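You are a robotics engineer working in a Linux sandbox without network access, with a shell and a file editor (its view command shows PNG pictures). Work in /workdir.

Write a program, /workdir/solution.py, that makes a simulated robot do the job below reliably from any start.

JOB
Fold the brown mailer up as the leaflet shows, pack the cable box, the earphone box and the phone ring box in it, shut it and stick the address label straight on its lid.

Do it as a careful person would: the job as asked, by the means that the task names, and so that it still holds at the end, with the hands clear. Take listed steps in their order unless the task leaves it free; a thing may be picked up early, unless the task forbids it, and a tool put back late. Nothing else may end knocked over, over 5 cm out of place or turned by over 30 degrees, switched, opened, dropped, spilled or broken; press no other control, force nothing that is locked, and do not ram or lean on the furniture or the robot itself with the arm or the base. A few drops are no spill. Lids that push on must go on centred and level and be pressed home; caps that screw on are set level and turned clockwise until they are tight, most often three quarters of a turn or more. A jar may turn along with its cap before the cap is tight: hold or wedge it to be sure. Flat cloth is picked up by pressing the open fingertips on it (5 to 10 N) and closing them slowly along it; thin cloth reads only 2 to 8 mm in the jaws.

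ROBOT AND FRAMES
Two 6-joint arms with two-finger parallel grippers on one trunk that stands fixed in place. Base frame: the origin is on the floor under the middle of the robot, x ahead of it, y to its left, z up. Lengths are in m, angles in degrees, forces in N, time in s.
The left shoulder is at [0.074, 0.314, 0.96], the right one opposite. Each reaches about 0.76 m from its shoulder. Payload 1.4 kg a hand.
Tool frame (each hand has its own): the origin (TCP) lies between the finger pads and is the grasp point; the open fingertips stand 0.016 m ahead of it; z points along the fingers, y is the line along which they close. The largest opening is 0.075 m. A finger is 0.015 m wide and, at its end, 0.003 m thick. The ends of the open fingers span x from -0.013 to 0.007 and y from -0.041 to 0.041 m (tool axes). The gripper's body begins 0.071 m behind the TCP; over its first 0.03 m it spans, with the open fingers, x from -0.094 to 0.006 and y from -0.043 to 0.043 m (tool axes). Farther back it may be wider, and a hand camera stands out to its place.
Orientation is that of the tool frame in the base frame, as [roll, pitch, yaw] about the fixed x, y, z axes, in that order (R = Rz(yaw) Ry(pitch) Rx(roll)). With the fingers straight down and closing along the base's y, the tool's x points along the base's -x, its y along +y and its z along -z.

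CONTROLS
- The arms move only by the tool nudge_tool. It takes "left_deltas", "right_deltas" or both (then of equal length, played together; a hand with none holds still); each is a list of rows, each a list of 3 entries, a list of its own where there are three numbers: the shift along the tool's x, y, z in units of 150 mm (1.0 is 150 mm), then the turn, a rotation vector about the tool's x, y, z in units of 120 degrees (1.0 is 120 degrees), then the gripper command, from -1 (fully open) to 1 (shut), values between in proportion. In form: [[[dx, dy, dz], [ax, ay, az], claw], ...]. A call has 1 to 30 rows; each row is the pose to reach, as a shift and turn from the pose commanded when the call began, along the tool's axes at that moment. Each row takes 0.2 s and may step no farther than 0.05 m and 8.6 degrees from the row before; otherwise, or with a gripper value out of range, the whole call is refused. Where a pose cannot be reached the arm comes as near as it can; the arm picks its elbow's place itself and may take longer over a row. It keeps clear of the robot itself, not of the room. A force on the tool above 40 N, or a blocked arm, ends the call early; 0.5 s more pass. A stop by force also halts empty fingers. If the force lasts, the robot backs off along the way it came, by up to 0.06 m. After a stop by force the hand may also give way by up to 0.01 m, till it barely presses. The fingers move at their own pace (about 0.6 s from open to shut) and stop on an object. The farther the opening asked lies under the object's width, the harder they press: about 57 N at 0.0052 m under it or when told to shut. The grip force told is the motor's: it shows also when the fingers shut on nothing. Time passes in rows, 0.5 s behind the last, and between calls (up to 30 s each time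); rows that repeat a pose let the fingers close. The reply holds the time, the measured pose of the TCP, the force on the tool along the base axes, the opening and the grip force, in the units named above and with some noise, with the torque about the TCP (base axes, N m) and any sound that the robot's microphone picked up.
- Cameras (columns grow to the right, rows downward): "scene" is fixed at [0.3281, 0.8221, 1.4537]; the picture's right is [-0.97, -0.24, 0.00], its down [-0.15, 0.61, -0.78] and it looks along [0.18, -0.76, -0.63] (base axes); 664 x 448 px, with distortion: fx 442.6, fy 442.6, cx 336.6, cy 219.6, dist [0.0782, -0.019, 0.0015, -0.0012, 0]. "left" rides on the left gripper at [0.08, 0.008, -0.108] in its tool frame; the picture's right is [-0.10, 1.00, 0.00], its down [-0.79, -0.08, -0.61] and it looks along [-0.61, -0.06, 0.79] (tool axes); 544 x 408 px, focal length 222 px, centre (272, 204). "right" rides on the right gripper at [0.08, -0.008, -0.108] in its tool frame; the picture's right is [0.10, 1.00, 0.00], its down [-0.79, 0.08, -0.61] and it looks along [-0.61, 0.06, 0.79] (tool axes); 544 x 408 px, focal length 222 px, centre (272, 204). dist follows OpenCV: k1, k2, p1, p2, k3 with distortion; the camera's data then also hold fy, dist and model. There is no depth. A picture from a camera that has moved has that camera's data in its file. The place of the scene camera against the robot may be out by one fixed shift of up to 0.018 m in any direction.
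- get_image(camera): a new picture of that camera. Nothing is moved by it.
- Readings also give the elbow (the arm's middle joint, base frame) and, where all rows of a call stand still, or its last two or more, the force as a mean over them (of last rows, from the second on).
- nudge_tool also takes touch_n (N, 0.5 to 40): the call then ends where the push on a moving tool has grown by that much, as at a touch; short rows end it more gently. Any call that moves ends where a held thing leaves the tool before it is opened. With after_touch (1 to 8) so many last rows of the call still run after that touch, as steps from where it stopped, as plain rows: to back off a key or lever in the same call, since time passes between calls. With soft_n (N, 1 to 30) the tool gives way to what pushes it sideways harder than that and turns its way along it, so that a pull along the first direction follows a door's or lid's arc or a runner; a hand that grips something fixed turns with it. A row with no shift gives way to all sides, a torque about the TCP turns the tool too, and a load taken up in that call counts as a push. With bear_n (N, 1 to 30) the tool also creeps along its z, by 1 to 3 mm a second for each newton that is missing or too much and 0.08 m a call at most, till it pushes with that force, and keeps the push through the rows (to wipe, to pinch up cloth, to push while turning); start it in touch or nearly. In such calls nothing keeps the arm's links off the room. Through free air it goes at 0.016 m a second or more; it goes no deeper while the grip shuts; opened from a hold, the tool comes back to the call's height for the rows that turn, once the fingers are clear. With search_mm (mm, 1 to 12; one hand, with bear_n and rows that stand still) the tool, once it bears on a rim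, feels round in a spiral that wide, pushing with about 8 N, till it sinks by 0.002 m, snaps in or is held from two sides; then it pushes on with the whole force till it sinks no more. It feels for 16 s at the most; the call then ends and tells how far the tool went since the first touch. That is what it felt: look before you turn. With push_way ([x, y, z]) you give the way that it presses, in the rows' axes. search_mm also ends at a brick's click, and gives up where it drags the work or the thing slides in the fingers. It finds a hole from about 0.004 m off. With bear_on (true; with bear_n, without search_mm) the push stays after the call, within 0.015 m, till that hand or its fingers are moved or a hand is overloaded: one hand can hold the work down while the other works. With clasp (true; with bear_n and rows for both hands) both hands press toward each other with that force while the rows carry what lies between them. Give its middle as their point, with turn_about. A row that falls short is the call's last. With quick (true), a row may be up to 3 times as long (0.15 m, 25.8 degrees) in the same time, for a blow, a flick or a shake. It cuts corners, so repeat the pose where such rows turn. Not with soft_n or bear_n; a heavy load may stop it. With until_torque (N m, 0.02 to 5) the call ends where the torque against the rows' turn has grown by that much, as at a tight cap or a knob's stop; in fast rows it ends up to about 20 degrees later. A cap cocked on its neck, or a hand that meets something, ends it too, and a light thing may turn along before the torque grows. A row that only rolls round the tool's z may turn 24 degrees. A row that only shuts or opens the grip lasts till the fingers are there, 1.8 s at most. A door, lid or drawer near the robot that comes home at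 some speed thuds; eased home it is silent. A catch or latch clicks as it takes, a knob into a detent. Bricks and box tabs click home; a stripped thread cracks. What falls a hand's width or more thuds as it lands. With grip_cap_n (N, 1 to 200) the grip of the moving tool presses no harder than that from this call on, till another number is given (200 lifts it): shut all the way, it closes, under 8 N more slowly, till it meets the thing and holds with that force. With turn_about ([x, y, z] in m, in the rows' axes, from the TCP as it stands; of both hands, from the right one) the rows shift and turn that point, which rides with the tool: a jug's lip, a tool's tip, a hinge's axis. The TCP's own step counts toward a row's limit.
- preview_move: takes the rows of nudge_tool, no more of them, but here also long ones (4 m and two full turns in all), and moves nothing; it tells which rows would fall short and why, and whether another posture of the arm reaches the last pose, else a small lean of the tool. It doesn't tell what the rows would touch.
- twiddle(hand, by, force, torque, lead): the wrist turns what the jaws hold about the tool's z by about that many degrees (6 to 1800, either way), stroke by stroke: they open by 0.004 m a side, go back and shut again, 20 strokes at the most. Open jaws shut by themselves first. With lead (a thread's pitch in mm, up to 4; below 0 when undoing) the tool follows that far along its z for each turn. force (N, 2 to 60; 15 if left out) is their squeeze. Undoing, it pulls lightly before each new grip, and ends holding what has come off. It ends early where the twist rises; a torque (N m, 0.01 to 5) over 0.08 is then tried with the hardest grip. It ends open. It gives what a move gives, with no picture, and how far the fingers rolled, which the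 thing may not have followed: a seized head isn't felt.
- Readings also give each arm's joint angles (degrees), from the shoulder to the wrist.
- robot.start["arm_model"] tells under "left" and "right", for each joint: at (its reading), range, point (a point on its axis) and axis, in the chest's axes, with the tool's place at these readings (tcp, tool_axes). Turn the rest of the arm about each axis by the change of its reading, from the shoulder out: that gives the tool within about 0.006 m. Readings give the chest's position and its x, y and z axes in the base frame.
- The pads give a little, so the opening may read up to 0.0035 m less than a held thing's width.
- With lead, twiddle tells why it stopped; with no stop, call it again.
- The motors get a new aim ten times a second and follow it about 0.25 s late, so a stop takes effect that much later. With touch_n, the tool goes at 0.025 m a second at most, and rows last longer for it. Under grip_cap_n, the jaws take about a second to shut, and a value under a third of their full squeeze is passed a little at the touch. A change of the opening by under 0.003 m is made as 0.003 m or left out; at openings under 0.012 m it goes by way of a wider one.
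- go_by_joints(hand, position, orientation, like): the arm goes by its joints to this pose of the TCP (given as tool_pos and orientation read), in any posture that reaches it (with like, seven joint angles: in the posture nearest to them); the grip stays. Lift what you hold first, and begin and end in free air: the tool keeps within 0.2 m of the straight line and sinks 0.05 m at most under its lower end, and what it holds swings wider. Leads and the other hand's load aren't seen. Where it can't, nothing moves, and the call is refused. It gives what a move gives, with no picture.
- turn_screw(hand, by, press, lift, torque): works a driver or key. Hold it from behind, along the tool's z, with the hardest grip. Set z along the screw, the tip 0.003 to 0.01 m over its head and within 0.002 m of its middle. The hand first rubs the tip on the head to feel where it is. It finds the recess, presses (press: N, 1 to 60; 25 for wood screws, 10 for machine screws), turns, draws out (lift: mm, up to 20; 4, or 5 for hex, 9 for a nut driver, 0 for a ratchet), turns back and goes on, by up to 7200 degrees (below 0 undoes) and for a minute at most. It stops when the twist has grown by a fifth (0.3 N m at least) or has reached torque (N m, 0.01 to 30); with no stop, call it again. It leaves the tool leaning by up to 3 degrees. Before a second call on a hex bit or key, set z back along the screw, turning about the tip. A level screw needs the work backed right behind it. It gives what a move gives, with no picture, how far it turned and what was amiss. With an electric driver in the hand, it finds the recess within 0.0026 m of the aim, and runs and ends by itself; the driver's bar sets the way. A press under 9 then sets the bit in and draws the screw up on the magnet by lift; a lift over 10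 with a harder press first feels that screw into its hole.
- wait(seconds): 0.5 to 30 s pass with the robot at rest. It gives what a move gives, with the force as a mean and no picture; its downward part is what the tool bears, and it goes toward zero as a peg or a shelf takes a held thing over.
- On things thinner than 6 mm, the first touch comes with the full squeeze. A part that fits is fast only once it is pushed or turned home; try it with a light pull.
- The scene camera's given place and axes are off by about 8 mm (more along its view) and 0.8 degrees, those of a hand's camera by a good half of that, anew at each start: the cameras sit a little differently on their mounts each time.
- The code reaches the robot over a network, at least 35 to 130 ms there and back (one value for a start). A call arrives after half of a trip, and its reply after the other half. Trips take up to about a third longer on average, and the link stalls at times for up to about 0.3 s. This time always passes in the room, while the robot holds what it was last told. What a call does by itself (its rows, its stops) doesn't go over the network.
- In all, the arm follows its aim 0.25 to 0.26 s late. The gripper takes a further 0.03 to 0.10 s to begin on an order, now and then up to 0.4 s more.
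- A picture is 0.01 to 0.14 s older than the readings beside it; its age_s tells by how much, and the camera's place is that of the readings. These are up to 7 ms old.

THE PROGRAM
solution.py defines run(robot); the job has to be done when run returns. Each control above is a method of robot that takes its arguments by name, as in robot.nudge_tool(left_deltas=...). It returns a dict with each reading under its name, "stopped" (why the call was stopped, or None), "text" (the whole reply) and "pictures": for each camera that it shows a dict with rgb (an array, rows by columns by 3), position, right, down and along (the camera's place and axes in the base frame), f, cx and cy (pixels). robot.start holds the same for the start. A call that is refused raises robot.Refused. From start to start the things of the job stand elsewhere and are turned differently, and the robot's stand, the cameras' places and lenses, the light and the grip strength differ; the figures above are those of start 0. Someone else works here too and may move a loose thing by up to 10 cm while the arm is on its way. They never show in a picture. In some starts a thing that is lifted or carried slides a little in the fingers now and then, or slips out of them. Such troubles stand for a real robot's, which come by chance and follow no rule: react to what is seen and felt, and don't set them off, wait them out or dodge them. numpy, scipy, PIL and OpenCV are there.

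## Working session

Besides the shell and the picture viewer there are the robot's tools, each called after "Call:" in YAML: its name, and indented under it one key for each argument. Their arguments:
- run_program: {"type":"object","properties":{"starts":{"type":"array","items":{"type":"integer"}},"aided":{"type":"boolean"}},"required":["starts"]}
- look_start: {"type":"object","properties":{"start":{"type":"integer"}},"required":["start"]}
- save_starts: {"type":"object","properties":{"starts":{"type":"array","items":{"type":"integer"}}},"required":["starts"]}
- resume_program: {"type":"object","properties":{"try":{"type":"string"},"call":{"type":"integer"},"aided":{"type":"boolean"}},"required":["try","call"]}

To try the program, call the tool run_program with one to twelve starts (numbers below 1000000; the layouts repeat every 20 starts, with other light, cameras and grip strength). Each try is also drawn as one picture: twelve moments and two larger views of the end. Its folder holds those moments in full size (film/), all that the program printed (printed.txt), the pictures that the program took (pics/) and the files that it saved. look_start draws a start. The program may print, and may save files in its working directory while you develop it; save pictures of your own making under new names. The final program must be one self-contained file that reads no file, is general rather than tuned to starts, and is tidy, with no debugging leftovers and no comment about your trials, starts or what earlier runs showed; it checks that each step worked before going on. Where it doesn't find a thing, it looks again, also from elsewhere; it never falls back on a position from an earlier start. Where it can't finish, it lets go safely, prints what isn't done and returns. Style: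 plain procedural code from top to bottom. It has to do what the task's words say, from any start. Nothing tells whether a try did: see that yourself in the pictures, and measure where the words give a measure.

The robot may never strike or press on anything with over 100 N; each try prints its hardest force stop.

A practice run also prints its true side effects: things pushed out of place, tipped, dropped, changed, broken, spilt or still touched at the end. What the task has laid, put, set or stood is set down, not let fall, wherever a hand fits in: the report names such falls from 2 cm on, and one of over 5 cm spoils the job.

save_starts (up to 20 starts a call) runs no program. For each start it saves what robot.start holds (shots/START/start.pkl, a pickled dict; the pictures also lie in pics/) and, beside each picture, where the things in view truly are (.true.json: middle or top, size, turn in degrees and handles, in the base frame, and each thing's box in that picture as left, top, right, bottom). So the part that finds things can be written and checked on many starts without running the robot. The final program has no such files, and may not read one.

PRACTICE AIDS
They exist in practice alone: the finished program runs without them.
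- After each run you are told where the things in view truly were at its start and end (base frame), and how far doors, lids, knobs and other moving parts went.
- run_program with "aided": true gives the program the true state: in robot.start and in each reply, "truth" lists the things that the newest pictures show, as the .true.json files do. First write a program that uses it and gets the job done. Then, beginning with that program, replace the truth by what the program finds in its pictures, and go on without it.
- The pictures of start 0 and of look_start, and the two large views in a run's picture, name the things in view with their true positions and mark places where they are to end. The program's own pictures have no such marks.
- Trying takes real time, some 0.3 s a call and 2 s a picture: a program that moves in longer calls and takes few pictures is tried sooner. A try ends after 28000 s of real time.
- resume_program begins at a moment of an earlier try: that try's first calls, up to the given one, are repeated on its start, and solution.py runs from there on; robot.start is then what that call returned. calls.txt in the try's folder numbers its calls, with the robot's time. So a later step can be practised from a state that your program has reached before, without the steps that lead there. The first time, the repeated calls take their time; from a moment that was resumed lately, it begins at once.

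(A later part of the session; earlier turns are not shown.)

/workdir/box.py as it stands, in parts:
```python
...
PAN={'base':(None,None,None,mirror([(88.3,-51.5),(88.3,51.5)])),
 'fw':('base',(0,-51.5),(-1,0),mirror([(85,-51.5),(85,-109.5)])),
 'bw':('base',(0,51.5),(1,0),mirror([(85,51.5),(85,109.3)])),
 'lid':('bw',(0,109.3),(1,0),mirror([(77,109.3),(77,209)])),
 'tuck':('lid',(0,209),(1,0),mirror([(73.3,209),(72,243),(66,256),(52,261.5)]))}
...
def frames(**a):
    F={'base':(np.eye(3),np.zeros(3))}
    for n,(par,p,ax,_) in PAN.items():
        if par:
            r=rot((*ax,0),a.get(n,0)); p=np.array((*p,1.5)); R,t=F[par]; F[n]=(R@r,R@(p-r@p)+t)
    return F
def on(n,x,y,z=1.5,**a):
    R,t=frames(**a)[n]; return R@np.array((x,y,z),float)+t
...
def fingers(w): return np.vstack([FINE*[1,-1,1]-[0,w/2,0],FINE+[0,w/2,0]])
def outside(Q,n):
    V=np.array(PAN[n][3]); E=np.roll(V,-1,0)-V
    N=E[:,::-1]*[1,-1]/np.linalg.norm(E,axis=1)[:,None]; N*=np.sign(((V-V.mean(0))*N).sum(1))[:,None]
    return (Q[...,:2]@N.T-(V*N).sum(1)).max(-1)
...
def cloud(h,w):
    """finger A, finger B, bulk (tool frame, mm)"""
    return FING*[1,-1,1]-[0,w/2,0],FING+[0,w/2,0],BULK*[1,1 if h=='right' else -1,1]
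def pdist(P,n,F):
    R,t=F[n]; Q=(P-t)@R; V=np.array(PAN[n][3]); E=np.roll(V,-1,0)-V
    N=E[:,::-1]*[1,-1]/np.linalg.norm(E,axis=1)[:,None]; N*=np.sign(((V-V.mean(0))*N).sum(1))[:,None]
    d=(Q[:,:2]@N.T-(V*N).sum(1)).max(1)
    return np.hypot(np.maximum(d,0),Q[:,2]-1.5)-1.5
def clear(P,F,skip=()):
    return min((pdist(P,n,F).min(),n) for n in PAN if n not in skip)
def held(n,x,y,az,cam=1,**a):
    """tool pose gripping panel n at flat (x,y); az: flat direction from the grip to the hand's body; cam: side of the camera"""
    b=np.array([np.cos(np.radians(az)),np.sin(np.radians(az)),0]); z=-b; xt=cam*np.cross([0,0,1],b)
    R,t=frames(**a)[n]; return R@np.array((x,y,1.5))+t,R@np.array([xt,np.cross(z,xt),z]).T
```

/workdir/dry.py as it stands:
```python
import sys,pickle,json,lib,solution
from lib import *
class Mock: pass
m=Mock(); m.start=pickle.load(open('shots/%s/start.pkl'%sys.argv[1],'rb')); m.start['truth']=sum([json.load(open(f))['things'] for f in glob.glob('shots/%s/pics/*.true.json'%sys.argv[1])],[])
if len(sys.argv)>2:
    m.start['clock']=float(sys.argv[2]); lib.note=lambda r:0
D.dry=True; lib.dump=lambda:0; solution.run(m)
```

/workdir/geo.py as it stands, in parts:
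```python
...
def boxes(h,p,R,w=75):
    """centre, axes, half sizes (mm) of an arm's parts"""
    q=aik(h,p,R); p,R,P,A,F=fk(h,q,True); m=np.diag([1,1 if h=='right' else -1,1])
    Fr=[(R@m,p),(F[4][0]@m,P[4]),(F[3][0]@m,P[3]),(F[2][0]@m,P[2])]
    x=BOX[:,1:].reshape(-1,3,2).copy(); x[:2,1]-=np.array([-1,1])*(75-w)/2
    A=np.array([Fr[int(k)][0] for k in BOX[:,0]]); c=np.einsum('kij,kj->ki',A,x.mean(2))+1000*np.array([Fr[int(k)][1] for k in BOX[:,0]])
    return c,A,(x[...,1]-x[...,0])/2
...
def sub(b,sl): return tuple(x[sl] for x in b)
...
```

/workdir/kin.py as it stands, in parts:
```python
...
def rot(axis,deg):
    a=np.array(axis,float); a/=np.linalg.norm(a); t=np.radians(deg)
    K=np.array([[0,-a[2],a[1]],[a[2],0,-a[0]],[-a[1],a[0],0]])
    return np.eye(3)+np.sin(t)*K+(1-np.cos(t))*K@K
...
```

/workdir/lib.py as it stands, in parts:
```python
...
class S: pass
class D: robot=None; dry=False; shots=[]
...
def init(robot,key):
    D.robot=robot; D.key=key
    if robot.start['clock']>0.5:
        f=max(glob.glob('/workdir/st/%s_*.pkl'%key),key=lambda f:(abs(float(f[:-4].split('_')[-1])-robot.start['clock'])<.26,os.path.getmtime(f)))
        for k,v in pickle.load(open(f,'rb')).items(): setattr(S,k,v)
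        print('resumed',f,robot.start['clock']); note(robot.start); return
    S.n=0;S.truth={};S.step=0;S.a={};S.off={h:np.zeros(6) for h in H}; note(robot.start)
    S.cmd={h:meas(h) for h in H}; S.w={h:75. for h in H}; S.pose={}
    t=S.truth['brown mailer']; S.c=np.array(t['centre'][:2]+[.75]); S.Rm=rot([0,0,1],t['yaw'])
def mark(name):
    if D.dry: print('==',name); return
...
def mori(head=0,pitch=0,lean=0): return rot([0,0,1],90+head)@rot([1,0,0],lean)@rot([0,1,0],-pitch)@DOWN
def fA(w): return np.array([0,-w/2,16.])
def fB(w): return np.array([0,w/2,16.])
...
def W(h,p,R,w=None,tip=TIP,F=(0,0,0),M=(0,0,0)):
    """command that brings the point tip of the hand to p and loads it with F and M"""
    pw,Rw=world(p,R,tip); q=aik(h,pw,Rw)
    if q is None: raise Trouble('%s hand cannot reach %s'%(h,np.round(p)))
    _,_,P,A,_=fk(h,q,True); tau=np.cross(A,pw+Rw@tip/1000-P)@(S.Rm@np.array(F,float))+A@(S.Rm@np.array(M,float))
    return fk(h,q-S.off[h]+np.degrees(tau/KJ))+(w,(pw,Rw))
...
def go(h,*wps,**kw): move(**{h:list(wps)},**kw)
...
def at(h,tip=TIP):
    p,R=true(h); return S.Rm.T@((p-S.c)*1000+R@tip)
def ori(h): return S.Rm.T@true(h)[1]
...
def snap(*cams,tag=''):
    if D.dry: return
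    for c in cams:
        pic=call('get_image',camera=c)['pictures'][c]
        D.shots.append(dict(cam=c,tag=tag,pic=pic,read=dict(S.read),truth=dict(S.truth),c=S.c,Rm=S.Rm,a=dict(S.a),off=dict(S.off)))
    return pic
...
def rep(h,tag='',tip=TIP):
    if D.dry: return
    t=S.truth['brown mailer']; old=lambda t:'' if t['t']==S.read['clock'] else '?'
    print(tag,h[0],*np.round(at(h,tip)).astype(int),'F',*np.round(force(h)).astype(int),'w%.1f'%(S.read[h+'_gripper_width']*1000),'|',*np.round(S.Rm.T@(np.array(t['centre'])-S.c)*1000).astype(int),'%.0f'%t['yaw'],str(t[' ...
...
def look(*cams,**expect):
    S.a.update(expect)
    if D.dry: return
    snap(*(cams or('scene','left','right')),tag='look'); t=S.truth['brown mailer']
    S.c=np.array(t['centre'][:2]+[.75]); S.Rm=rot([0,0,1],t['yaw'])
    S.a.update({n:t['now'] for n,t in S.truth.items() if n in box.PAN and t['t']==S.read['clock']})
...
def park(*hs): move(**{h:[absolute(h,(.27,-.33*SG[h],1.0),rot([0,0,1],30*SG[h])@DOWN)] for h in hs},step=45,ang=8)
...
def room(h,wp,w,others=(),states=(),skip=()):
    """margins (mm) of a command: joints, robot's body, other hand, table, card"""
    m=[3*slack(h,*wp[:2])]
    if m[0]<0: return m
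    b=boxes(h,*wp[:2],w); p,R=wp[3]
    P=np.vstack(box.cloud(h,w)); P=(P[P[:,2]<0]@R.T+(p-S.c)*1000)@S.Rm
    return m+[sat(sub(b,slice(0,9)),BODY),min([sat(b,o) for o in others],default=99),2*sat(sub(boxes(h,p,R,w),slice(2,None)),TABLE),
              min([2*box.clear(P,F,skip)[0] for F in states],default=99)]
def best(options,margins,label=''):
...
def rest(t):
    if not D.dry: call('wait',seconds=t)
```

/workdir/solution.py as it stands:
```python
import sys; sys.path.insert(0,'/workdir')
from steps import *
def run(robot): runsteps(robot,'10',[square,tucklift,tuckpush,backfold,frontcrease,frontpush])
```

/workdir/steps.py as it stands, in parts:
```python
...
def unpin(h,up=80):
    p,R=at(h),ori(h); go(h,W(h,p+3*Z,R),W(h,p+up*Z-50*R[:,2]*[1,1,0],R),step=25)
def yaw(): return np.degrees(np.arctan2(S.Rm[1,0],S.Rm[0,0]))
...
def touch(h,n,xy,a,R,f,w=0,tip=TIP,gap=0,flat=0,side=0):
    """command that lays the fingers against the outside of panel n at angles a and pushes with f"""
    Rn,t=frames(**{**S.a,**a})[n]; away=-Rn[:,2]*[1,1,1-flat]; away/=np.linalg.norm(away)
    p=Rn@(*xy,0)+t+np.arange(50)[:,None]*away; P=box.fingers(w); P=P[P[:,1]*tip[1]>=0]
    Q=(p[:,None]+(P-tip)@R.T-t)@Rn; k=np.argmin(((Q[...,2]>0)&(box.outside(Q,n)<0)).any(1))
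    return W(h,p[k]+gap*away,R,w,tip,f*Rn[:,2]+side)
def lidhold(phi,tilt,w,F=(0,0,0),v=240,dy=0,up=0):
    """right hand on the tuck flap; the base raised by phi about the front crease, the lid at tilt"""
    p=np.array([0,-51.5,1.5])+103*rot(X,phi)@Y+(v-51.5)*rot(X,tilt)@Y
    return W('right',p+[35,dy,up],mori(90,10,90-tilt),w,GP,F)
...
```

```bash
cd /workdir && cat geo.py kin.py && sed -n 1,200p cal.py
```

```text
import numpy as np
from cal import *
BOX=np.array([(0,-15,8,-42,42,-10,16),(0,-50,8,-52,52,-40,-10),(0,-92,8,-62,62,-72,-48),(0,-96,8,-44,44,-103,-70),(0,-74,-14,-28,28,-190,-100),(0,62,100,-28,12,-140,-88),(0,0,70,-16,6,-125,-105),
 (1,-28,45,-26,26,-26,26),(2,-25,103,-28,28,-25,88),(3,0,280,-38,40,25,95)],float)
def boxes(h,p,R,w=75):
    """centre, axes, half sizes (mm) of an arm's parts"""
    q=aik(h,p,R); p,R,P,A,F=fk(h,q,True); m=np.diag([1,1 if h=='right' else -1,1])
    Fr=[(R@m,p),(F[4][0]@m,P[4]),(F[3][0]@m,P[3]),(F[2][0]@m,P[2])]
    x=BOX[:,1:].reshape(-1,3,2).copy(); x[:2,1]-=np.array([-1,1])*(75-w)/2
    A=np.array([Fr[int(k)][0] for k in BOX[:,0]]); c=np.einsum('kij,kj->ki',A,x.mean(2))+1000*np.array([Fr[int(k)][1] for k in BOX[:,0]])
    return c,A,(x[...,1]-x[...,0])/2
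def sat(a,b,full=False):
    RA,RB=a[1][:,None],b[1][None]; Z=np.zeros((len(a[0]),len(b[0]),3))
    ax=np.stack([RA[...,i]+Z for i in range(3)]+[RB[...,i]+Z for i in range(3)]+[np.cross(RA[...,i],RB[...,j]) for i in range(3) for j in range(3)],-2)
    n=np.linalg.norm(ax,axis=-1,keepdims=True); ax=np.where(n>1e-3,ax/(n+1e-9),ax[...,:1,:])
    s=abs((ax@(a[0][:,None]-b[0])[...,None])[...,0])-(abs(ax@RA)*a[2][:,None,None]).sum(-1)-(abs(ax@RB)*b[2][None,:,None]).sum(-1)
    return s.max(2) if full else s.max(2).min()
def aabb(*L):
    x=np.array(L,float).reshape(-1,3,2); return x.mean(2),np.tile(np.eye(3),(len(x),1,1)),(x[...,1]-x[...,0])/2
BODY=aabb((-100,156,-500,500,740,850),(0,135,-365,-235,740,1000),(0,135,235,365,740,1000))
TABLE=aabb((150,1000,-900,900,700,750))
def sub(b,sl): return tuple(x[sl] for x in b)
def place(c,yaw,p,R,tip):
    Rm=rot([0,0,1],yaw); Rw=Rm@R
    return np.array([c[0],c[1],.75])+Rm@(np.array(p)/1000.)-Rw@np.array(tip),Rw
KJ=np.array([80,80,80,10,10,10.])
def compliance(h,p,R,tip):
    _,_,P,A,_=fk(h,aik(h,p,R),True); Jm=np.cross(A,p+R@np.array(tip)-P).T; return 1000*(Jm/KJ)@Jm.T
import numpy as np
from scipy.spatial.transform import Rotation as Rot
def rpy(o): return Rot.from_euler('xyz',o,degrees=True).as_matrix()
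def rot(axis,deg):
    a=np.array(axis,float); a/=np.linalg.norm(a); t=np.radians(deg)
    K=np.array([[0,-a[2],a[1]],[a[2],0,-a[0]],[-a[1],a[0],0]])
    return np.eye(3)+np.sin(t)*K+(1-np.cos(t))*K@K
J=[0,1,3,4,5,6]
class Arm:
    def __init__(s,start,h):
        m=start['arm_model'][h]; c=np.array(start['chest position'])
        s.at=np.array(m['at'])[J]; s.rng=np.array(m['range'])[J]
        s.pt=np.array(m['point'])[J]+c; s.ax=np.array(m['axis'])[J]; s.ax/=np.linalg.norm(s.ax,axis=1)[:,None]
        s.tcp=np.array(m['tcp'])+c; U,_,V=np.linalg.svd(np.array(m['tool_axes']).T); s.R=U@V
    def fk(s,q,full=False):
        R=np.eye(3);t=np.zeros(3);P=[];A=[]
        for i in range(6):
            P.append(R@s.pt[i]+t);A.append(R@s.ax[i])
            r=rot(s.ax[i],q[i]-s.at[i]); t=R@(s.pt[i]-r@s.pt[i])+t; R=R@r
        p=R@s.tcp+t
        if full: return p,R@s.R,np.array(P),np.array(A)
        return p,R@s.R
    def ik(s,p,R,q0=None,it=60,margin=0):
        q=np.array(s.at if q0 is None else q0,float)
        for k in range(it):
            pp,RR,P,A=s.fk(q,True)
            e=np.r_[p-pp,0.2*Rot.from_matrix(R@RR.T).as_rotvec()]
            if np.linalg.norm(e)<1e-4: break
            Jm=np.vstack([np.cross(A,pp-P).T,0.2*A.T])
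            dq=np.degrees(np.linalg.solve(Jm.T@Jm+1e-5*np.eye(6),Jm.T@e))
            dq*=min(1,15/max(abs(dq)))
            q=np.clip(q+dq,s.rng[:,0]+margin,s.rng[:,1]-margin)
        return q,np.linalg.norm(e)
    def slack(s,q): return np.minimum(q-s.rng[:,0],s.rng[:,1]-q)

LO=np.array([-148,-88,2,-88,2,-118.]);HI=np.array([173,118,175,88,178,118.])
def aik(h,p,R):
    """analytic IK, elbow up, wrist not flipped. returns q or None"""
    sg=1 if h=='right' else -1
    W=np.array(p)-0.044*R[:,0]-0.1663*R[:,2]-np.array([0.06,-0.3*sg,0.96])
    a=np.arctan2(W[1],W[0]); u=np.array([np.cos(a),np.sin(a),0]); n=np.array([-u[1],u[0],0]); z=R[:,2]
    d=z-n*(z@n)
    d/=np.linalg.norm(d)+1e-12
    a5=np.cross(d,n)
    w=W-0.074*d; r,hh=w@u-0.02,w[2]
    L1,L2=0.264,np.hypot(0.245,0.06); D=np.hypot(r,hh)
    if D>=L1+L2: return None
    q2=np.pi/2-np.arctan2(hh,r)-np.arccos(np.clip((L1*L1+D*D-L2*L2)/(2*L1*D),-1,1))
    e=np.array([r-L1*np.sin(q2),hh-L1*np.cos(q2)])
    f=-np.arctan2(e[1],e[0])+np.arctan2(0.06,0.245)   # pitch down of forearm
    q3=f-q2+np.pi/2
    q4=np.arctan2(-d[2],d@u)-f
    q4=(q4+np.pi)%(2*np.pi)-np.pi
    q5=np.pi/2-sg*np.arcsin(np.clip(z@n,-1,1))
    x0=-a5; y0=np.cross(z,x0)
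    q6=sg*np.arctan2(R[:,0]@y0,R[:,0]@x0)
    return np.degrees([sg*a,q2,q3,q4,q5,q6])
def slack(h,p,R):
    q=aik(h,p,R)
    return -99 if q is None else np.minimum(q-LO,HI-q).min()
import numpy as np, cv2
from kin import *
from scipy.optimize import least_squares
from scipy.ndimage import gaussian_filter1d, map_coordinates, gaussian_filter
OUT=np.array([[6.4, 39.59, 11.15], [6.47, 40.38, 6.3], [6.54, 41.45, 0.24], [6.64, 42.59, -7.03], [6.75, 44.42, -15.51], [6.86, 47.96, -24.0], [6.99, 51.89, -33.69], [7.12, 55.89, -43.39], [7.24, 59.57, -53.08]])/1000
INN=np.array([[3.72, 37.33, 14.79], [-1.47, 36.63, 12.97], [-6.88, 36.64, 9.94], [-11.42, 36.76, 5.09], [-16.8, 36.76, -0.97], [-23.0, 37.11, -8.24], [-29.21, 37.46, -15.51], [-36.24, 37.87, -24.0], [-43.89, 38.38, -32.48]])/1000
def nominal(h):
    sg=1 if h=='right' else -1
    r=np.array([0.0974*sg,0.9952,0]); r/=np.linalg.norm(r); a=np.array([-0.6093,0.0596*sg,0.7908]); a-=r*(a@r); a/=np.linalg.norm(a)
    return np.array([0.0798,-0.008*sg,-0.1078]),np.array([r,np.cross(a,r),a]).T
def mount(h,rgb):
    p,R=nominal(h); g=gaussian_filter(rgb[...,0].astype(float)**0.7,0.7)
    t=np.linspace(0,8,25); P=[];S=[]
    for s in(1,-1):
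        for c,k in((OUT,s),(INN,-s)):
            P.append(np.array([np.interp(t,np.arange(9),c[:,i]) for i in range(3)]).T*[1,s,1]-[0,.00046,0]); S.append(k)
    P=np.array(P);S=np.array(S)
    def pr(x):
        c=(P-p-x[:3])@(Rot.from_rotvec(x[3:]).as_matrix()@R); return c[...,:2]/c[...,2:]*222.2+[271.5,203.5]
    d=np.gradient(pr(np.zeros(6)),axis=1); d/=np.linalg.norm(d,axis=2)[...,None]; N=d[...,::-1]*[1,-1]*S[:,None,None]
    at=lambda U:map_coordinates(g,[U[...,1],U[...,0]],order=1)
    best=(-1e9,)
    for dz in(-.009,-.0045,0,.0045,.009):
        for a in np.arange(-.01,.0101,.001):
            for b in np.arange(-.01,.0101,.001):
                x=np.r_[R@[a,b,dz],0,0,0]; U=pr(x); sc=np.clip(at(U+1.5*N)-at(U-1.5*N),-5,5).sum()
                if sc>best[0]: best=(sc,x)
    x=best[1]
    for r in(3,2,2):
        U=pr(x); t=np.arange(-r,r+.01,.25); d=gaussian_filter1d(at(U[:,:,None]+t[:,None]*N[:,:,None]),2,axis=2,order=1)
        k=d[...,1:-1].argmax(2)[...,None]+1; a,b,c=[np.take_along_axis(d,k+i,2)[...,0] for i in(-1,0,1)]
        Q=U+N*(t[k[...,0]]+.25*np.clip(.5*(a-c)/(a-2*b+c-1e-9),-1,1))[...,None]; w=np.clip(b/.6,0,1)
        x=least_squares(lambda x:np.r_[(((pr(x)-Q)*N).sum(2)*w/.3).ravel(),x[:3]/.004,x[3:]/.003],x,loss='soft_l1',x_scale=.001).x
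    return p+x[:3],Rot.from_rotvec(x[3:]).as_matrix()@R,x
L=[]
for s in(1,-1):
    L+=[((s*.0883,-.048),(s*.0883,-.015)),((s*.0883,.015),(s*.0883,.048)),((s*.14975,-.045),(s*.14975,.045)),((s*.085,.058),(s*.085,.105)),((s*.085,-.058),(s*.085,-.105)),((s*.0768,.115),(s*.0768,.2)),((-.075,s*.0515),(0,s*.0515)),((0,s*.0515),(.075,s*.0515)),((0,.1093),(s*.07,.1093)),((0,.209),(s*.07,.209))]
def pin(P,p,R):
    c=(P-p)@R; return c[...,:2]/np.maximum(c[...,2:],1e-3)*222.2+[271.5,203.5]
def crease_obs(rgb,p,R,c,Rm,rng):
    rgb=rgb.astype(float); g=np.log(rgb.mean(2)+5); red=cv2.GaussianBlur((rgb[...,0]-rgb[...,2])/(rgb.sum(2)+5),(0,0),1.5); obs=[]
    for a,b in L:
        a=np.r_[a,.003];b=np.r_[b,.003];d=b-a;l=np.linalg.norm(d);d/=l;n=np.array([-d[1],d[0],0])
        k=max(1,int(l/0.016))
        for j in range(k):
            u=(j+np.linspace(0,1,12))*l/k; v=np.arange(-rng-.006,rng+.006,.0004)
            uv=pin((a+u[:,None,None]*d+v[None,:,None]*n)@Rm.T+c,p,R)
            if uv.min()<2 or uv[...,0].max()>541 or uv[...,1].max()>405: continue
            if map_coordinates(red,[uv[...,1],uv[...,0]],order=1)[:,15:-15].mean(0).min()<0.05: continue
            pr=map_coordinates(g,[uv[...,1],uv[...,0]],order=1).mean(0)
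            r=gaussian_filter1d(pr,10)-gaussian_filter1d(pr,5); i=15+np.argmax(r[15:-15])
            if r[i]<0.006: continue
            P0=a+u.mean()*d; obs.append((P0@Rm.T+c,Rm@n,pin((P0+v[i]*n)@Rm.T+c,p,R)))
    return tuple(map(np.array,zip(*obs))) if len(obs)>8 else None
def crease_res(ob,p,R):
    P0,N,Q=ob; ray=np.c_[(Q-[271.5,203.5])/222.2,np.ones(len(Q))]@R.T
    return ((p+ray*((P0[:,2]-p[2])/ray[:,2])[:,None]-P0)*N).sum(1)*1000
AX=np.array([[0,0,1.],[0,1,0],[0,1,0],[0,1,0],[0,0,-1],[1,0,0]])
PT=np.array([[.06,0,.919],[.08,0,.96],[.08,0,1.224],[.325,0,1.284],[.399,0,1.284],[.434,0,1.284]])
Q0=np.array([0,0,90,0,90,0.])
def fk(h,q,full=False):
    sg=1 if h=='right' else -1; R=np.eye(3);t=np.zeros(3);P=[];A=[];F=[]
    for i in range(6):
        ax=AX[i]*(sg if i in(0,4,5) else 1); P.append(R@PT[i]+t);A.append(R@ax)
        r=rot(ax,q[i]-Q0[i]); t=R@(PT[i]-r@PT[i])+t; R=R@r; F.append((R,t))
    o=np.array([0,-.3*sg,0]); p=R@[.5653,0,1.24]+t+o; RR=R@np.array([[0,0,1],[0,1,0],[-1,0,0.]])
    return (p,RR,np.array(P)+o,np.array(A),[(R,t+o) for R,t in F]) if full else (p,RR)
COM=np.array([[.07,0,.95],[.08,0,1.09],[.2,0,1.275],[.385,0,1.32],[.42,0,1.284],[.47,0,1.28]]);MASS=np.array([.1,1.4,1.0,.47,.4,.7])
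def torque(h,q):
    p,R,P,A,F=fk(h,q,True); C=np.array([R@c+t for (R,t),c in zip(F,COM)])
    return np.array([A[i]@np.cross(C[i:]-P[i],MASS[i:,None]*[0,0,-9.81]).sum(0) for i in range(6)])
def qof(read,h): return aik(h,np.array(read[h+'_tool_pos']),rpy(read[h+'_orientation']))
```

View /workdir/runs/043_start10/film.png

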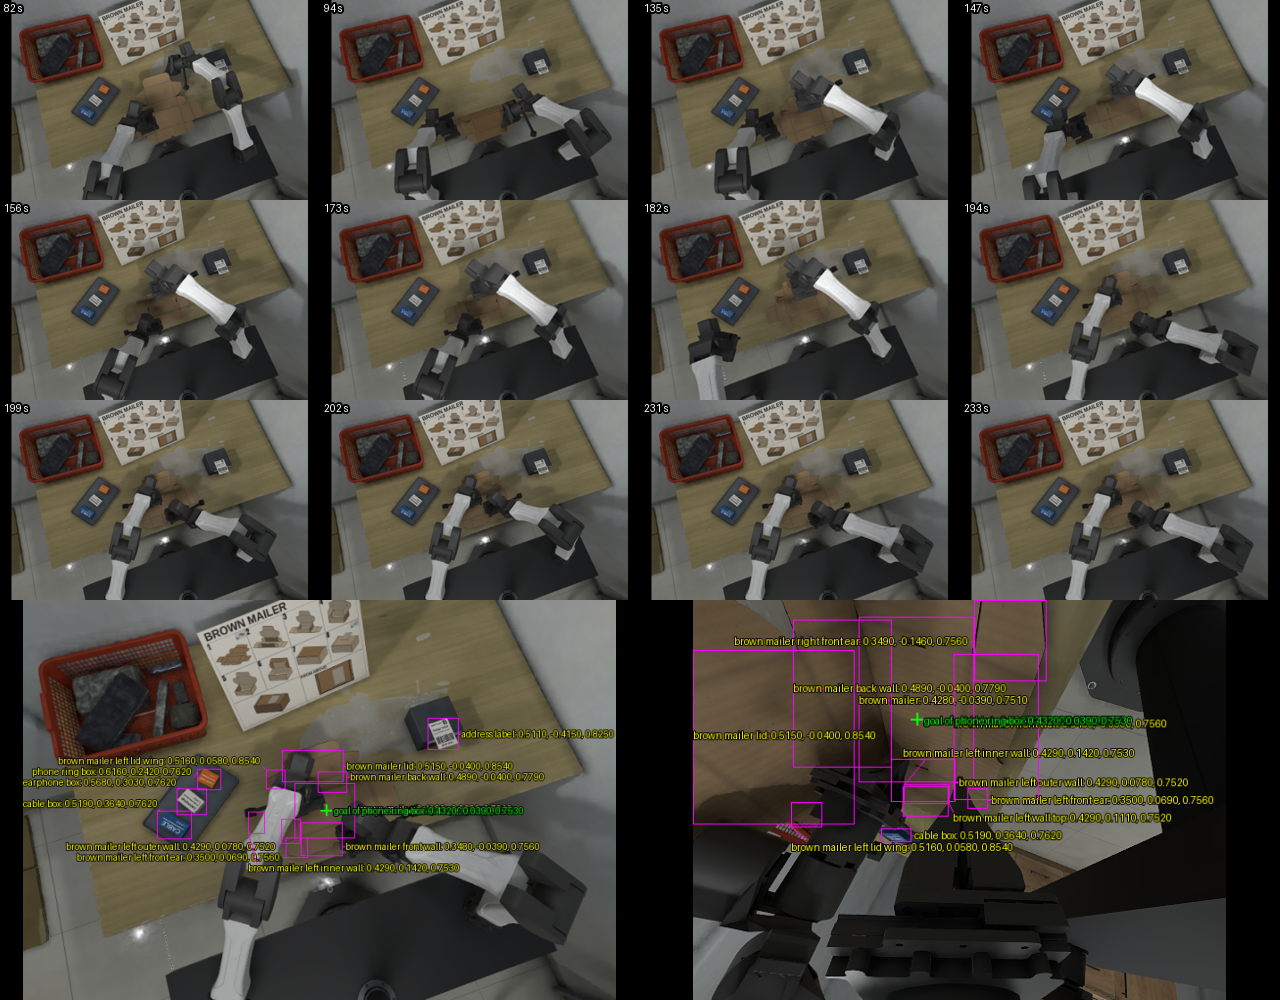

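```bash
cd /workdir && python3 - <<'E'
s=open('box.py').read()
s=s.replace("""    F={'base':(np.eye(3),np.zeros(3))}
""","""    r=rot((-1,0,0),a.get('rock',0)); p=np.array([0,51.5,1.5]); t=p-r@p
    k=a.get('roll',0); q=rot((0,1,0),k); p=np.array([88.3*np.sign(k),0,1.5])
    F={'base':(q@r,q@(t-p)+p+(0,0,a.get('up',0)))}
""")
s+='''
def sheet(F,skip=()):
    """points spread over the panels"""
    out=[]
    for n,(R,t) in F.items():
        if n not in skip: out.append(PTS[n]@R.T+t)
    return np.vstack(out)
def spread(n):
    V=np.array(PAN[n][3]); G=np.stack(np.meshgrid(*[np.linspace(a,b,int((b-a)/14)+2) for a,b in zip(V.min(0),V.max(0))]),-1).reshape(-1,2)
    P=np.vstack([G[outside(G,n)<.1],V,(V+np.roll(V,1,0))/2]); return np.c_[P,np.full(len(P),1.5)]
PTS={n:spread(n) for n in PAN}
'''
open('box.py','w').write(s)
s=open('lib.py').read()
s=s.replace("""    S.c=np.array(t['centre'][:2]+[.75]); S.Rm=rot([0,0,1],t['yaw'])
    S.a.update({n""","""    S.Rm=rot([0,0,1],t['yaw']); S.c=np.array(t['centre'][:2]+[.75])
    if 'rock' in expect: S.a['rock']=t['tilt']; S.c+=S.Rm[:,1]*.0515*(np.cos(np.radians(t['tilt']))-1)
    S.a.update({n""")
s=s.replace("""              min([2*box.clear(P,F,skip)[0] for F in states],default=99)]""","""              min([2*armgap(h,p,R,w,F)[0] for F in states],default=99)]
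def armgap(h,p,R,w,F):
    \"\"\"gap (mm) between the card and the arm behind the fingers\"\"\"
    c,A,e=sub(boxes(h,p,R,w),slice(2,None)); P=box.sheet(F)@S.Rm.T+1000*S.c
    d=(abs(np.einsum('kni,kij->knj',P-c[:,None],A))-e[:,None]).max(2).min(1); return d.min(),d.argmin()+2
def check(tag,h,wp,w,other=None,**a):
    if not D.dry: return
    F=frames(**{**S.a,**a}); o=OTHER[h]; p,R=wp[3]; P=(box.fingers(w)@R.T+(p-S.c)*1000)@S.Rm
    m=room(h,wp,w,[boxes(o,*(other or S.cmd[o])[:2],S.w[o])])
    print('  ',tag,'slack %.0f'%(m[0]/3),*(['body %.0f hands %.0f table %.0f'%(m[1],m[2],m[3]/2),'card %.0f(%d)'%armgap(h,p,R,w,F),'fingers',*['%s:%.0f'%(n,d) for n in box.PAN for d in[box.pdist(P,n,F).min()] if d<10]] if m[0]>0 else []))""")
s=s.replace("""    P=np.vstack(box.cloud(h,w)); P=(P[P[:,2]<0]@R.T+(p-S.c)*1000)@S.Rm
""","")
open('lib.py','w').write(s)
s=open('steps.py').read()
s=s[:s.index('def lidhold')]+'''
def rock():
    h='right'; unpin('left'); park('left'); a0=S.a['bw']; R=lambda a:mori(0,25,35)
    p=lambda a:on('tuck',35,232,9,bw=a)
    go(h,W(h,p(a0)+[90,-30,40],R(0),0),W(h,p(a0+10),R(0)))
    for a in(a0,60,45,30):
        wp=W(h,p(a),R(a)); check(a,h,wp,0,rock=a0-a); go(h,wp,step=12)
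    snap('scene'); rep(h,'rocked'); go(h,W(h,p(30)+[60,0,130],R(0)),W(h,(150,0,260),mori(60,20,0))); look('scene','right',rock=70); rep(h,'over'); print(S.a,S.c)
def wallhold(h,w=0,F=(0,0,0),back=0,**a):
    """hand on the front wall, near its own end"""
    s=SG[h]; p,R=held('fw',62*s,-97,-90+30*s,s,**{**S.a,**a}); wp=W(h,p-back*R[:,2],R,w,GP,F); check(a,h,wp,w,**a); return wp
def frontfold():
    h='right'; r0=S.a['rock']; go(h,wallhold(h,60,back=60),wallhold(h,60),step=20); snap('right'); go(h,*[wallhold(h,0)]*3); rep(h,'grip',GP)
    go(h,wallhold(h,rock=58),step=15); c0,c1=S.c,np.array([.42,S.c[1],.75]); y0=yaw()
    for r,f,t in((50,14,0),(40,32,.1),(30,48,.35),(20,64,.6),(10,80,.85),(0,95,1)):
        S.c=c0+t*(c1-c0); S.Rm=rot(Z,y0+t*(-90-y0)); go(h,wallhold(h,F=-1.5*Z,rock=r,fw=f),step=12)
        if r%20==0: snap('scene'); rep(h,r,GP)
    S.a.update(rock=0,fw=95); rest(10); c=S.c; look('scene','right'); rep(h,'down %s'%(S.c-c),GP)
'''
open('steps.py','w').write(s)
E
sed -i 's/frontcrease,frontpush/rock,frontfold/' solution.py; python3 dry.py 10 129.3
```

```text
resumed /workdir/st/10_129.30.pkl 129.3
== rock
   78.37039246626972 slack 63 body 137 hands 254 table 189 card 35(2) fingers tuck:-1
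   60 slack 66 body 191 hands 283 table 171 card 40(2) fingers tuck:3
   45 slack 65 body 230 hands 312 table 144 card 33(2) fingers tuck:3
   30 slack 65 body 240 hands 336 table 107 card 28(2) fingers tuck:2
{'rfe': 0.0, 'row': -0.0, 'rwt': 0.1, 'riw': -0.0, 'lfe': -1.4, 'rbe': -0.7, 'lwt': -0.2, 'liw': 0.1, 'low': 0.0, 'bw': np.float64(78.37039246626972), 'fw': np.float64(-1.9756913354367214), 'lbe': -1.3, 'lid': 1.4, 'tuck': 0.3, 'rwing': 0.0, 'lwing': 0.0, 'rock': 70} [ 0.347 -0.038  0.75 ]
== frontfold
   {} slack 44 body 121 hands 289 table 204 card 82(2) fingers
   {} slack 42 body 129 hands 261 table 155 card 25(2) fingers
   {} slack 42 body 129 hands 261 table 155 card 25(2) fingers fw:-1 rfe:4
   {'rock': 58} slack 25 body 77 hands 273 table 126 card 25(2) fingers fw:-2 rfe:4
   {'rock': 50, 'fw': 14} slack 29 body 83 hands 272 table 131 card 25(2) fingers fw:-1 rfe:4
   {'rock': 40, 'fw': 32} slack 35 body 87 hands 259 table 131 card 25(2) fingers fw:-1 rfe:4
   {'rock': 30, 'fw': 48} slack 41 body 101 hands 271 table 124 card 25(2) fingers fw:-1 rfe:4
   {'rock': 20, 'fw': 64} slack 48 body 119 hands 287 table 110 card 25(2) fingers fw:-1 rfe:4
   {'rock': 10, 'fw': 80} slack 56 body 141 hands 308 table 95 card 25(2) fingers fw:-1 rfe:4
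   {'rock': 0, 'fw': 95} slack 56 body 159 hands 315 table 74 card 25(2) fingers fw:-1 rfe:4
== end
```

Call:
resume_program:
  try: "042_start10"
  call: 56
  aided: true

```text
start 10: the program ran to its end; ended at 173 s after 33 calls; force stops 0; side effects: ob box front is still touched; picture: runs/044_start10/film.png
truly, at the start (base frame, m): brown mailer middle [0.42, -0.037, 0.751], turned -96.0 degrees; cable box middle [0.519, 0.364, 0.762], turned 41.0 degrees; brown mailer inside top [0.424, -0.037, 0.753], turned -96.0 degrees; earphone box middle [0.568, 0.303, 0.762], turned 33.0 degrees; phone ring box middle [0.616, 0.242, 0.762], turned 44.0 degrees; address label middle [0.511, -0.415, 0.825], turned -90.0 degrees; brown mailer right front ear middle [0.33, -0.135, 0.751], turned to -0.0 degrees (shut 90.0, open 0.0); brown mailer front wall middle [0.34, -0.028, 0.751], turned to 0.0 degrees (shut 90.0, open 0.0); brown mailer right outer wall middle [0.407, -0.153, 0.751], turned to -0.0 degrees (shut 90.0, open 0.0); brown mailer right wall top middle [0.404, -0.185, 0.751], turned to -0.0 degrees (shut 90.0, open 0.0); brown mailer right inner wall middle [0.4, -0.217, 0.751], turned to -0.0 degrees (shut 90.0, open 0.0); brown mailer left front ear middle [0.353, 0.079, 0.751], turned to -0.0 degrees (shut 90.0, open 0.0); brown mailer right back ear middle [0.487, -0.152, 0.751], turned to 0.0 degrees (shut 90.0, open 0.0); brown mailer back wall middle [0.5, -0.045, 0.751], turned to -0.0 degrees (shut 90.0, open 0.0); brown mailer left outer wall middle [0.433, 0.08, 0.751], turned to -0.0 degrees (shut 90.0, open 0.0); brown mailer left wall top middle [0.436, 0.112, 0.751], turned to -0.0 degrees (shut 90.0, open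 0.0)
truly, at the end (base frame, m): brown mailer middle [0.424, -0.038, 0.752], turned -89.0 degrees; cable box middle [0.519, 0.364, 0.762], turned 41.0 degrees; brown mailer inside top [0.428, -0.038, 0.754], turned -89.0 degrees; earphone box middle [0.568, 0.303, 0.762], turned 33.0 degrees; phone ring box middle [0.616, 0.242, 0.762], turned 44.0 degrees; address label middle [0.511, -0.415, 0.825], turned -90.0 degrees; brown mailer right front ear middle [0.375, -0.146, 0.781], turned to 0.0 degrees (shut 90.0, open 0.0); brown mailer front wall middle [0.374, -0.038, 0.782], turned to 92.3 degrees (shut 90.0, open 0.0); brown mailer right outer wall middle [0.425, -0.155, 0.753], turned to 0.8 degrees (shut 90.0, open 0.0); brown mailer right back ear middle [0.486, -0.145, 0.777], turned to 1.0 degrees (shut 90.0, open 0.0); brown mailer back wall middle [0.486, -0.037, 0.779], turned to 69.0 degrees (shut 90.0, open 0.0); brown mailer right inner wall middle [0.425, -0.219, 0.754], turned to -0.1 degrees (shut 90.0, open 0.0); brown mailer right lid wing middle [0.516, -0.135, 0.852], turned to -0.0 degrees (shut 90.0, open 0.0); brown mailer lid middle [0.515, -0.037, 0.852], turned to 0.4 degrees (shut 90.0, open 0.0); brown mailer left front ear middle [0.372, 0.069, 0.781], turned to -1.3 degrees (shut 90.0, open 0.0); brown mailer left outer wall middle [0.423, 0.08, 0.753], turned to 0.3 degrees (shut 90.0, open 0.0)
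truly, parts that move: brown mailer right front ear turns from 90 (shut) to 0 (open) degrees: -0 at the start, -0 to -0 on the way, 0 at the end; brown mailer front wall turns from 90 (shut) to 0 (open) degrees: 0 at the start, -0.4 to 92.3 on the way, 92.3 at the end; brown mailer right outer wall turns from 90 (shut) to 0 (open) degrees: -0 at the start, -0 to 1.2 on the way, 0.8 at the end; brown mailer right wall top turns from 90 (shut) to 0 (open) degrees: -0 at the start, -0 to -0 on the way, -0 at the end; brown mailer right inner wall turns from 90 (shut) to 0 (open) degrees: -0 at the start, -0.1 to -0 on the way, -0.1 at the end; brown mailer left front ear turns from 90 (shut) to 0 (open) degrees: -0 at the start, -1.4 to -0 on the way, -1.3 at the end; brown mailer right back ear turns from 90 (shut) to 0 (open) degrees: 0 at the start, -0.7 to 1 on the way, 1 at the end; brown mailer back wall turns from 90 (shut) to 0 (open) degrees: -0 at the start, -0 to 78.2 on the way, 69 at the end
resumed /workdir/st/10_129.30.pkl 129.3
== before rock call 57
rocked r 35 202 99 F 1 -2 -1 w0.0 | 0 37 51 -91 70 | bw=70
over r 147 -4 260 F -1 2 2 w0.0 | 0 35 50 -91 71 | bw=70
{'rfe': 0.0, 'row': 0.1, 'rwt': -0.0, 'riw': -0.1, 'lfe': -1.3, 'rbe': 1.0, 'lwt': -0.1, 'liw': 0.1, 'low': 0.0, 'bw': 70.5, 'fw': 0.0, 'lbe': -1.3, 'lid': 1.4, 'tuck': 0.3, 'rwing': -0.0, 'lwing': 0.0, 'rock': 71} [ 0.351 -0.038  0.75 ]
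== before frontfold call 69
grip r 61 2 141 F 1 -1 1 w2.5 | 0 35 51 -91 71 | bw=71
40 r 59 -30 125 F 1 -3 7 w2.5 | -4 20 44 -91 54 | bw=69 fw=13
20 r 60 -47 86 F -2 -1 3 w2.5 | -2 8 22 -90 23 | bw=69 fw=59
0 r 62 -47 48 F 1 -1 2 w2.5 | 0 4 2 -89 1 | bw=69 fw=92
down [0.004 0.    0.   ] r 61 -52 49 F -1 0 2 w2.5 | 0 0 2 -89 1 | bw=69 fw=92
== before end call 86
```

```bash
cd /workdir && tail -2 runs/044_start10/calls.txt && cat > e1.py <<'E'
import sys,pickle,json,lib
from steps import *
class Mock: pass
def load_state(key,clock):
    m=Mock(); m.start={'clock':clock}; lib.note=lambda r:0; D.dry=True; init(m,key)
def margins(h,wp,w,a,skip=()):
    F=frames(**{**S.a,**a}); o=OTHER[h]; p,R=wp[3]; P=(box.fingers(w)[::3]@R.T+(p-S.c)*1000)@S.Rm
    m=room(h,wp,w,[boxes(o,*S.cmd[o],S.w[o])],[F])
    return m+[2*box.clear(P,F,skip)[0]] if len(m)>1 else m+[-99]*5
if __name__=='__main__':
    load_state('10',float(sys.argv[1])); S.a['bw']=75
    h='left'
    for n,y in(('lfe',-75),('lbe',75)):
        res=[]
        for o in itertools.product((-90,-60,-30,0,30),(0,15,30,45),(-45,-30,-15,0)):
            try: M=np.array([margins(h,touch(h,n,(-116,y),{n:a},mori(*o),0,gap=g),0,{n:a},(n,)) for a,g in((0,12),(45,0),(90,0),(125,0),(160,0))])
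            except Trouble: continue
            res.append((M.min(),o,M.min(0).round(),M.min(1).round()))
        for r in sorted(res,key=lambda r:-r[0])[:6]: print(n,*r[1:])
E
python3 e1.py 172.8
```

```text
88 172.6 s get_image
89 172.7 s get_image
resumed /workdir/st/10_172.40.pkl 172.8
lfe (-90, 45, -15) [125. 145.  44.  38.  24.  20.] [43. 36. 24. 28. 20.]
lfe (0, 15, -15) [153.  63.  31. 131.  37.  11.] [63. 39. 24. 24. 11.]
lfe (0, 15, -30) [126.  58.  51.  89.  34.   9.] [58. 38. 35. 22.  9.]
lfe (0, 15, 0) [154.  65.   7. 167.  33.  15.] [47. 28. 23. 26.  7.]
lfe (-90, 30, -15) [126. 147.  15. 110.   6.  17.] [37. 38. 11.  6. 14.]
lfe (30, 15, 0) [128.  70.   6. 167.   7.  11.] [53. 17. 15.  7.  6.]
lbe (0, 45, 0) [175. 114.   4.  47.  -5.   8.] [-5. 18. 34. 13.  4.]
lbe (0, 45, -15) [149. 114.  25.  32.  -6.  21.] [-6. 32. 52. 37. 22.]
lbe (30, 30, -45) [116. 114.  38.  26.  -9.  19.] [-4. 23. 11. -9.  0.]
lbe (30, 30, -30) [146. 120.  23.  68. -14.  24.] [-14.  10.  25.   9.   5.]
lbe (-30, 45, 0) [155. 132.   6.  47. -15.   9.] [-15.  23.  19.  15.  -5.]
lbe (0, 30, -45) [144. 131.  57.  12. -16.  16.] [-12.  28.  22.   4. -16.]
```

```bash
cd /workdir && cat >> steps.py <<'E'
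def ear(h,end):
    s=SG[h]; n=h[0]+end+'e'; y=75 if end=='b' else -75
    R=(lambda a:mori(0,np.interp(a,(0,60),(28,43)),s*np.interp(a,(0,60),(42,17)))) if end=='b' else (lambda a:mori(0,22,28*s))
    def arc(a,f,gap=0):
        wp=touch(h,n,(116*s,y),{n:a},R(a),f,gap=gap); check((n,a),h,wp,0,**{n:a}); return wp
    wp=arc(0,0,14); p=S.Rm.T@((wp[3][0]-S.c)*1000+wp[3][1]@TIP)
    go(h,W(h,p+[75*s,0,70],R(0),0),wp,step=25)
    go(h,*[arc(a,2) for a in range(10,166,15)],step=12); snap('scene',h); rep(h,n); rest(15)
    go(h,*[arc(a,0) for a in(130,100,75)],step=15); p=at(h); go(h,W(h,p+[45*s,-15,70],ori(h))); S.a[n]=90; snap('scene',h); rep(h,'off')
def leftears(): ear('left','f'); ear('left','b')
def leftcrease():
    h='right'; park('left')
    go(h,*[wallhold(h,F=-1.5*Z,roll=-k,low=k,fw=90) for k in(10,20,30,40,50)],step=12); rest(10); snap('scene'); rep(h,'rolled',GP)
    go(h,*[wallhold(h,F=-1.5*Z,roll=-k,low=25,fw=90) for k in(35,20,0)],step=15); look('scene','left',fw=90,low=25); rep(h,'level',GP)
def sidelift(h):
    s=SG[h]; n=h[0]; a0=S.a[n+'ow']; R=lambda a:mori(0,np.interp(a,(20,70),(10,28)),s*np.interp(a,(20,90),(48,20)))
    def arc(a,f,gap=0):
        wp=touch(h,n+'iw',(192*s,-15),{n+'ow':a},R(a),f,gap=gap); check(a,h,wp,0,**{n+'ow':a}); return wp
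    p=on(n+'iw',192*s,-15,**S.a); go(h,W(h,p+[50*s,0,90],R(a0),0),W(h,(p[0]+50*s,-15,max(p[2]-18,6)),R(a0)),W(h,(p[0],-15,max(p[2]-18,6)),R(a0)),step=25); rep(h,'in')
    go(h,*[arc(a,1) for a in np.linspace(a0+8,88,7)],step=15); S.a[n+'ow']=88; snap('scene',h); rep(h,'up')
def leftlift(): sidelift('left')
def sideroll(h):
    s=SG[h]; n=h[0]
    for b in(0,20,40,60,80,95,110,125,140,155,170,180):
        a={n+'ow':90,n+'wt':b/2,n+'iw':b/2}; x=on(n+'iw',193*s,0,-3,**a)[0]*s; w=float(np.clip(np.interp(b,(90,130),(108,91))-x,14,66)) if b>60 else 66
        wp=touch(h,n+'iw',(193*s,-5),a,mori(0,30,s*np.interp(b,(20,90),(20,0))),2.5,w,fB(w) if s>0 else fA(w)); check((b,w),h,wp,w,**a); go(h,wp,step=10)
        if b in(40,80,110,140,170): snap('scene',h); rep(h,b,fB(w) if s>0 else fA(w))
    S.a.update(a); go(h,*[W(h,(85*s,-5,16),mori(0,30,0),0)]*3); snap('scene',h); rep(h,'pinched'); print(S.read.get('text'))
def leftroll(): sideroll('left')
E
sed -i 's/rock,frontfold/rock,frontfold,leftears,leftcrease,leftlift,leftroll/' solution.py; python3 dry.py 10 172.4
```

```text
resumed /workdir/st/10_172.40.pkl 172.4
== leftears
   ('lfe', 0) slack 37 body 42 hands 100 table 47 card 53(2) fingers
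   ('lfe', 10) slack 42 body 73 hands 96 table 46 card 46(2) fingers lfe:1
   ('lfe', 25) slack 44 body 84 hands 92 table 45 card 40(2) fingers lfe:0
   ('lfe', 40) slack 47 body 92 hands 87 table 45 card 35(2) fingers lfe:1
   ('lfe', 55) slack 49 body 97 hands 80 table 45 card 35(2) fingers lfe:1
   ('lfe', 70) slack 51 body 98 hands 74 table 45 card 31(2) fingers lfe:0
   ('lfe', 85) slack 52 body 98 hands 69 table 44 card 27(2) fingers lfe:1
   ('lfe', 100) slack 53 body 97 hands 63 table 44 card 24(2) fingers fw:9 lfe:0
   ('lfe', 115) slack 53 body 95 hands 59 table 44 card 21(2) fingers fw:7 lfe:1
   ('lfe', 130) slack 54 body 90 hands 54 table 44 card 19(2) fingers fw:5 lfe:-1
   ('lfe', 145) slack 54 body 88 hands 52 table 44 card 17(2) fingers fw:3 lfe:-1
   ('lfe', 160) slack 54 body 85 hands 50 table 44 card 15(2) fingers fw:1 lfe:-0
   ('lfe', 130) slack 54 body 95 hands 59 table 44 card 19(2) fingers fw:5 lfe:-1
   ('lfe', 100) slack 53 body 97 hands 72 table 44 card 24(2) fingers fw:9 lfe:0
   ('lfe', 75) slack 51 body 94 hands 82 table 44 card 30(2) fingers lfe:1
   ('lbe', 0) slack 61 body 208 hands 113 table 4 card -9(2) fingers lbe:9
   ('lbe', 10) slack 62 body 178 hands 109 table 17 card -1(2) fingers lbe:-0
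   ('lbe', 25) slack 56 body 157 hands 102 table 30 card 6(2) fingers lbe:-1
   ('lbe', 40) slack 52 body 141 hands 91 table 32 card 17(2) fingers lbe:-1
   ('lbe', 55) slack 50 body 129 hands 76 table 31 card 28(5) fingers lbe:-0
   ('lbe', 70) slack 50 body 122 hands 62 table 32 card 24(2) fingers lbe:0
   ('lbe', 85) slack 51 body 120 hands 51 table 34 card 24(2) fingers lbe:0
   ('lbe', 100) slack 52 body 121 hands 42 table 34 card 22(2) fingers lbe:0
   ('lbe', 115) slack 54 body 124 hands 34 table 34 card 20(2) fingers lbe:0
   ('lbe', 130) slack 56 body 129 hands 28 table 32 card 17(2) fingers lbe:1
   ('lbe', 145) slack 58 body 136 hands 25 table 30 card 18(2) fingers lbe:1
   ('lbe', 160) slack 61 body 144 hands 24 table 27 card 14(5) fingers lbe:0
   ('lbe', 130) slack 56 body 124 hands 37 table 32 card 17(2) fingers lbe:1
   ('lbe', 100) slack 52 body 119 hands 53 table 34 card 22(2) fingers lbe:0
   ('lbe', 75) slack 50 body 122 hands 69 table 33 card 23(2) fingers lbe:1
== leftcrease
   {'roll': -10, 'low': 10, 'fw': 90} slack 51 body 157 hands 278 table 119 card 25(2) fingers fw:-1 rfe:4
   {'roll': -20, 'low': 20, 'fw': 90} slack 39 body 160 hands 227 table 145 card 25(2) fingers fw:-1 rfe:4
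   {'roll': -30, 'low': 30, 'fw': 90} slack 25 body 154 hands 177 table 168 card 25(2) fingers fw:-1 rfe:4
   {'roll': -40, 'low': 40, 'fw': 90} slack 9 body 153 hands 131 table 168 card 25(2) fingers fw:-1 rfe:4
TROUBLE right hand cannot reach [-27. -52. 146.]
```

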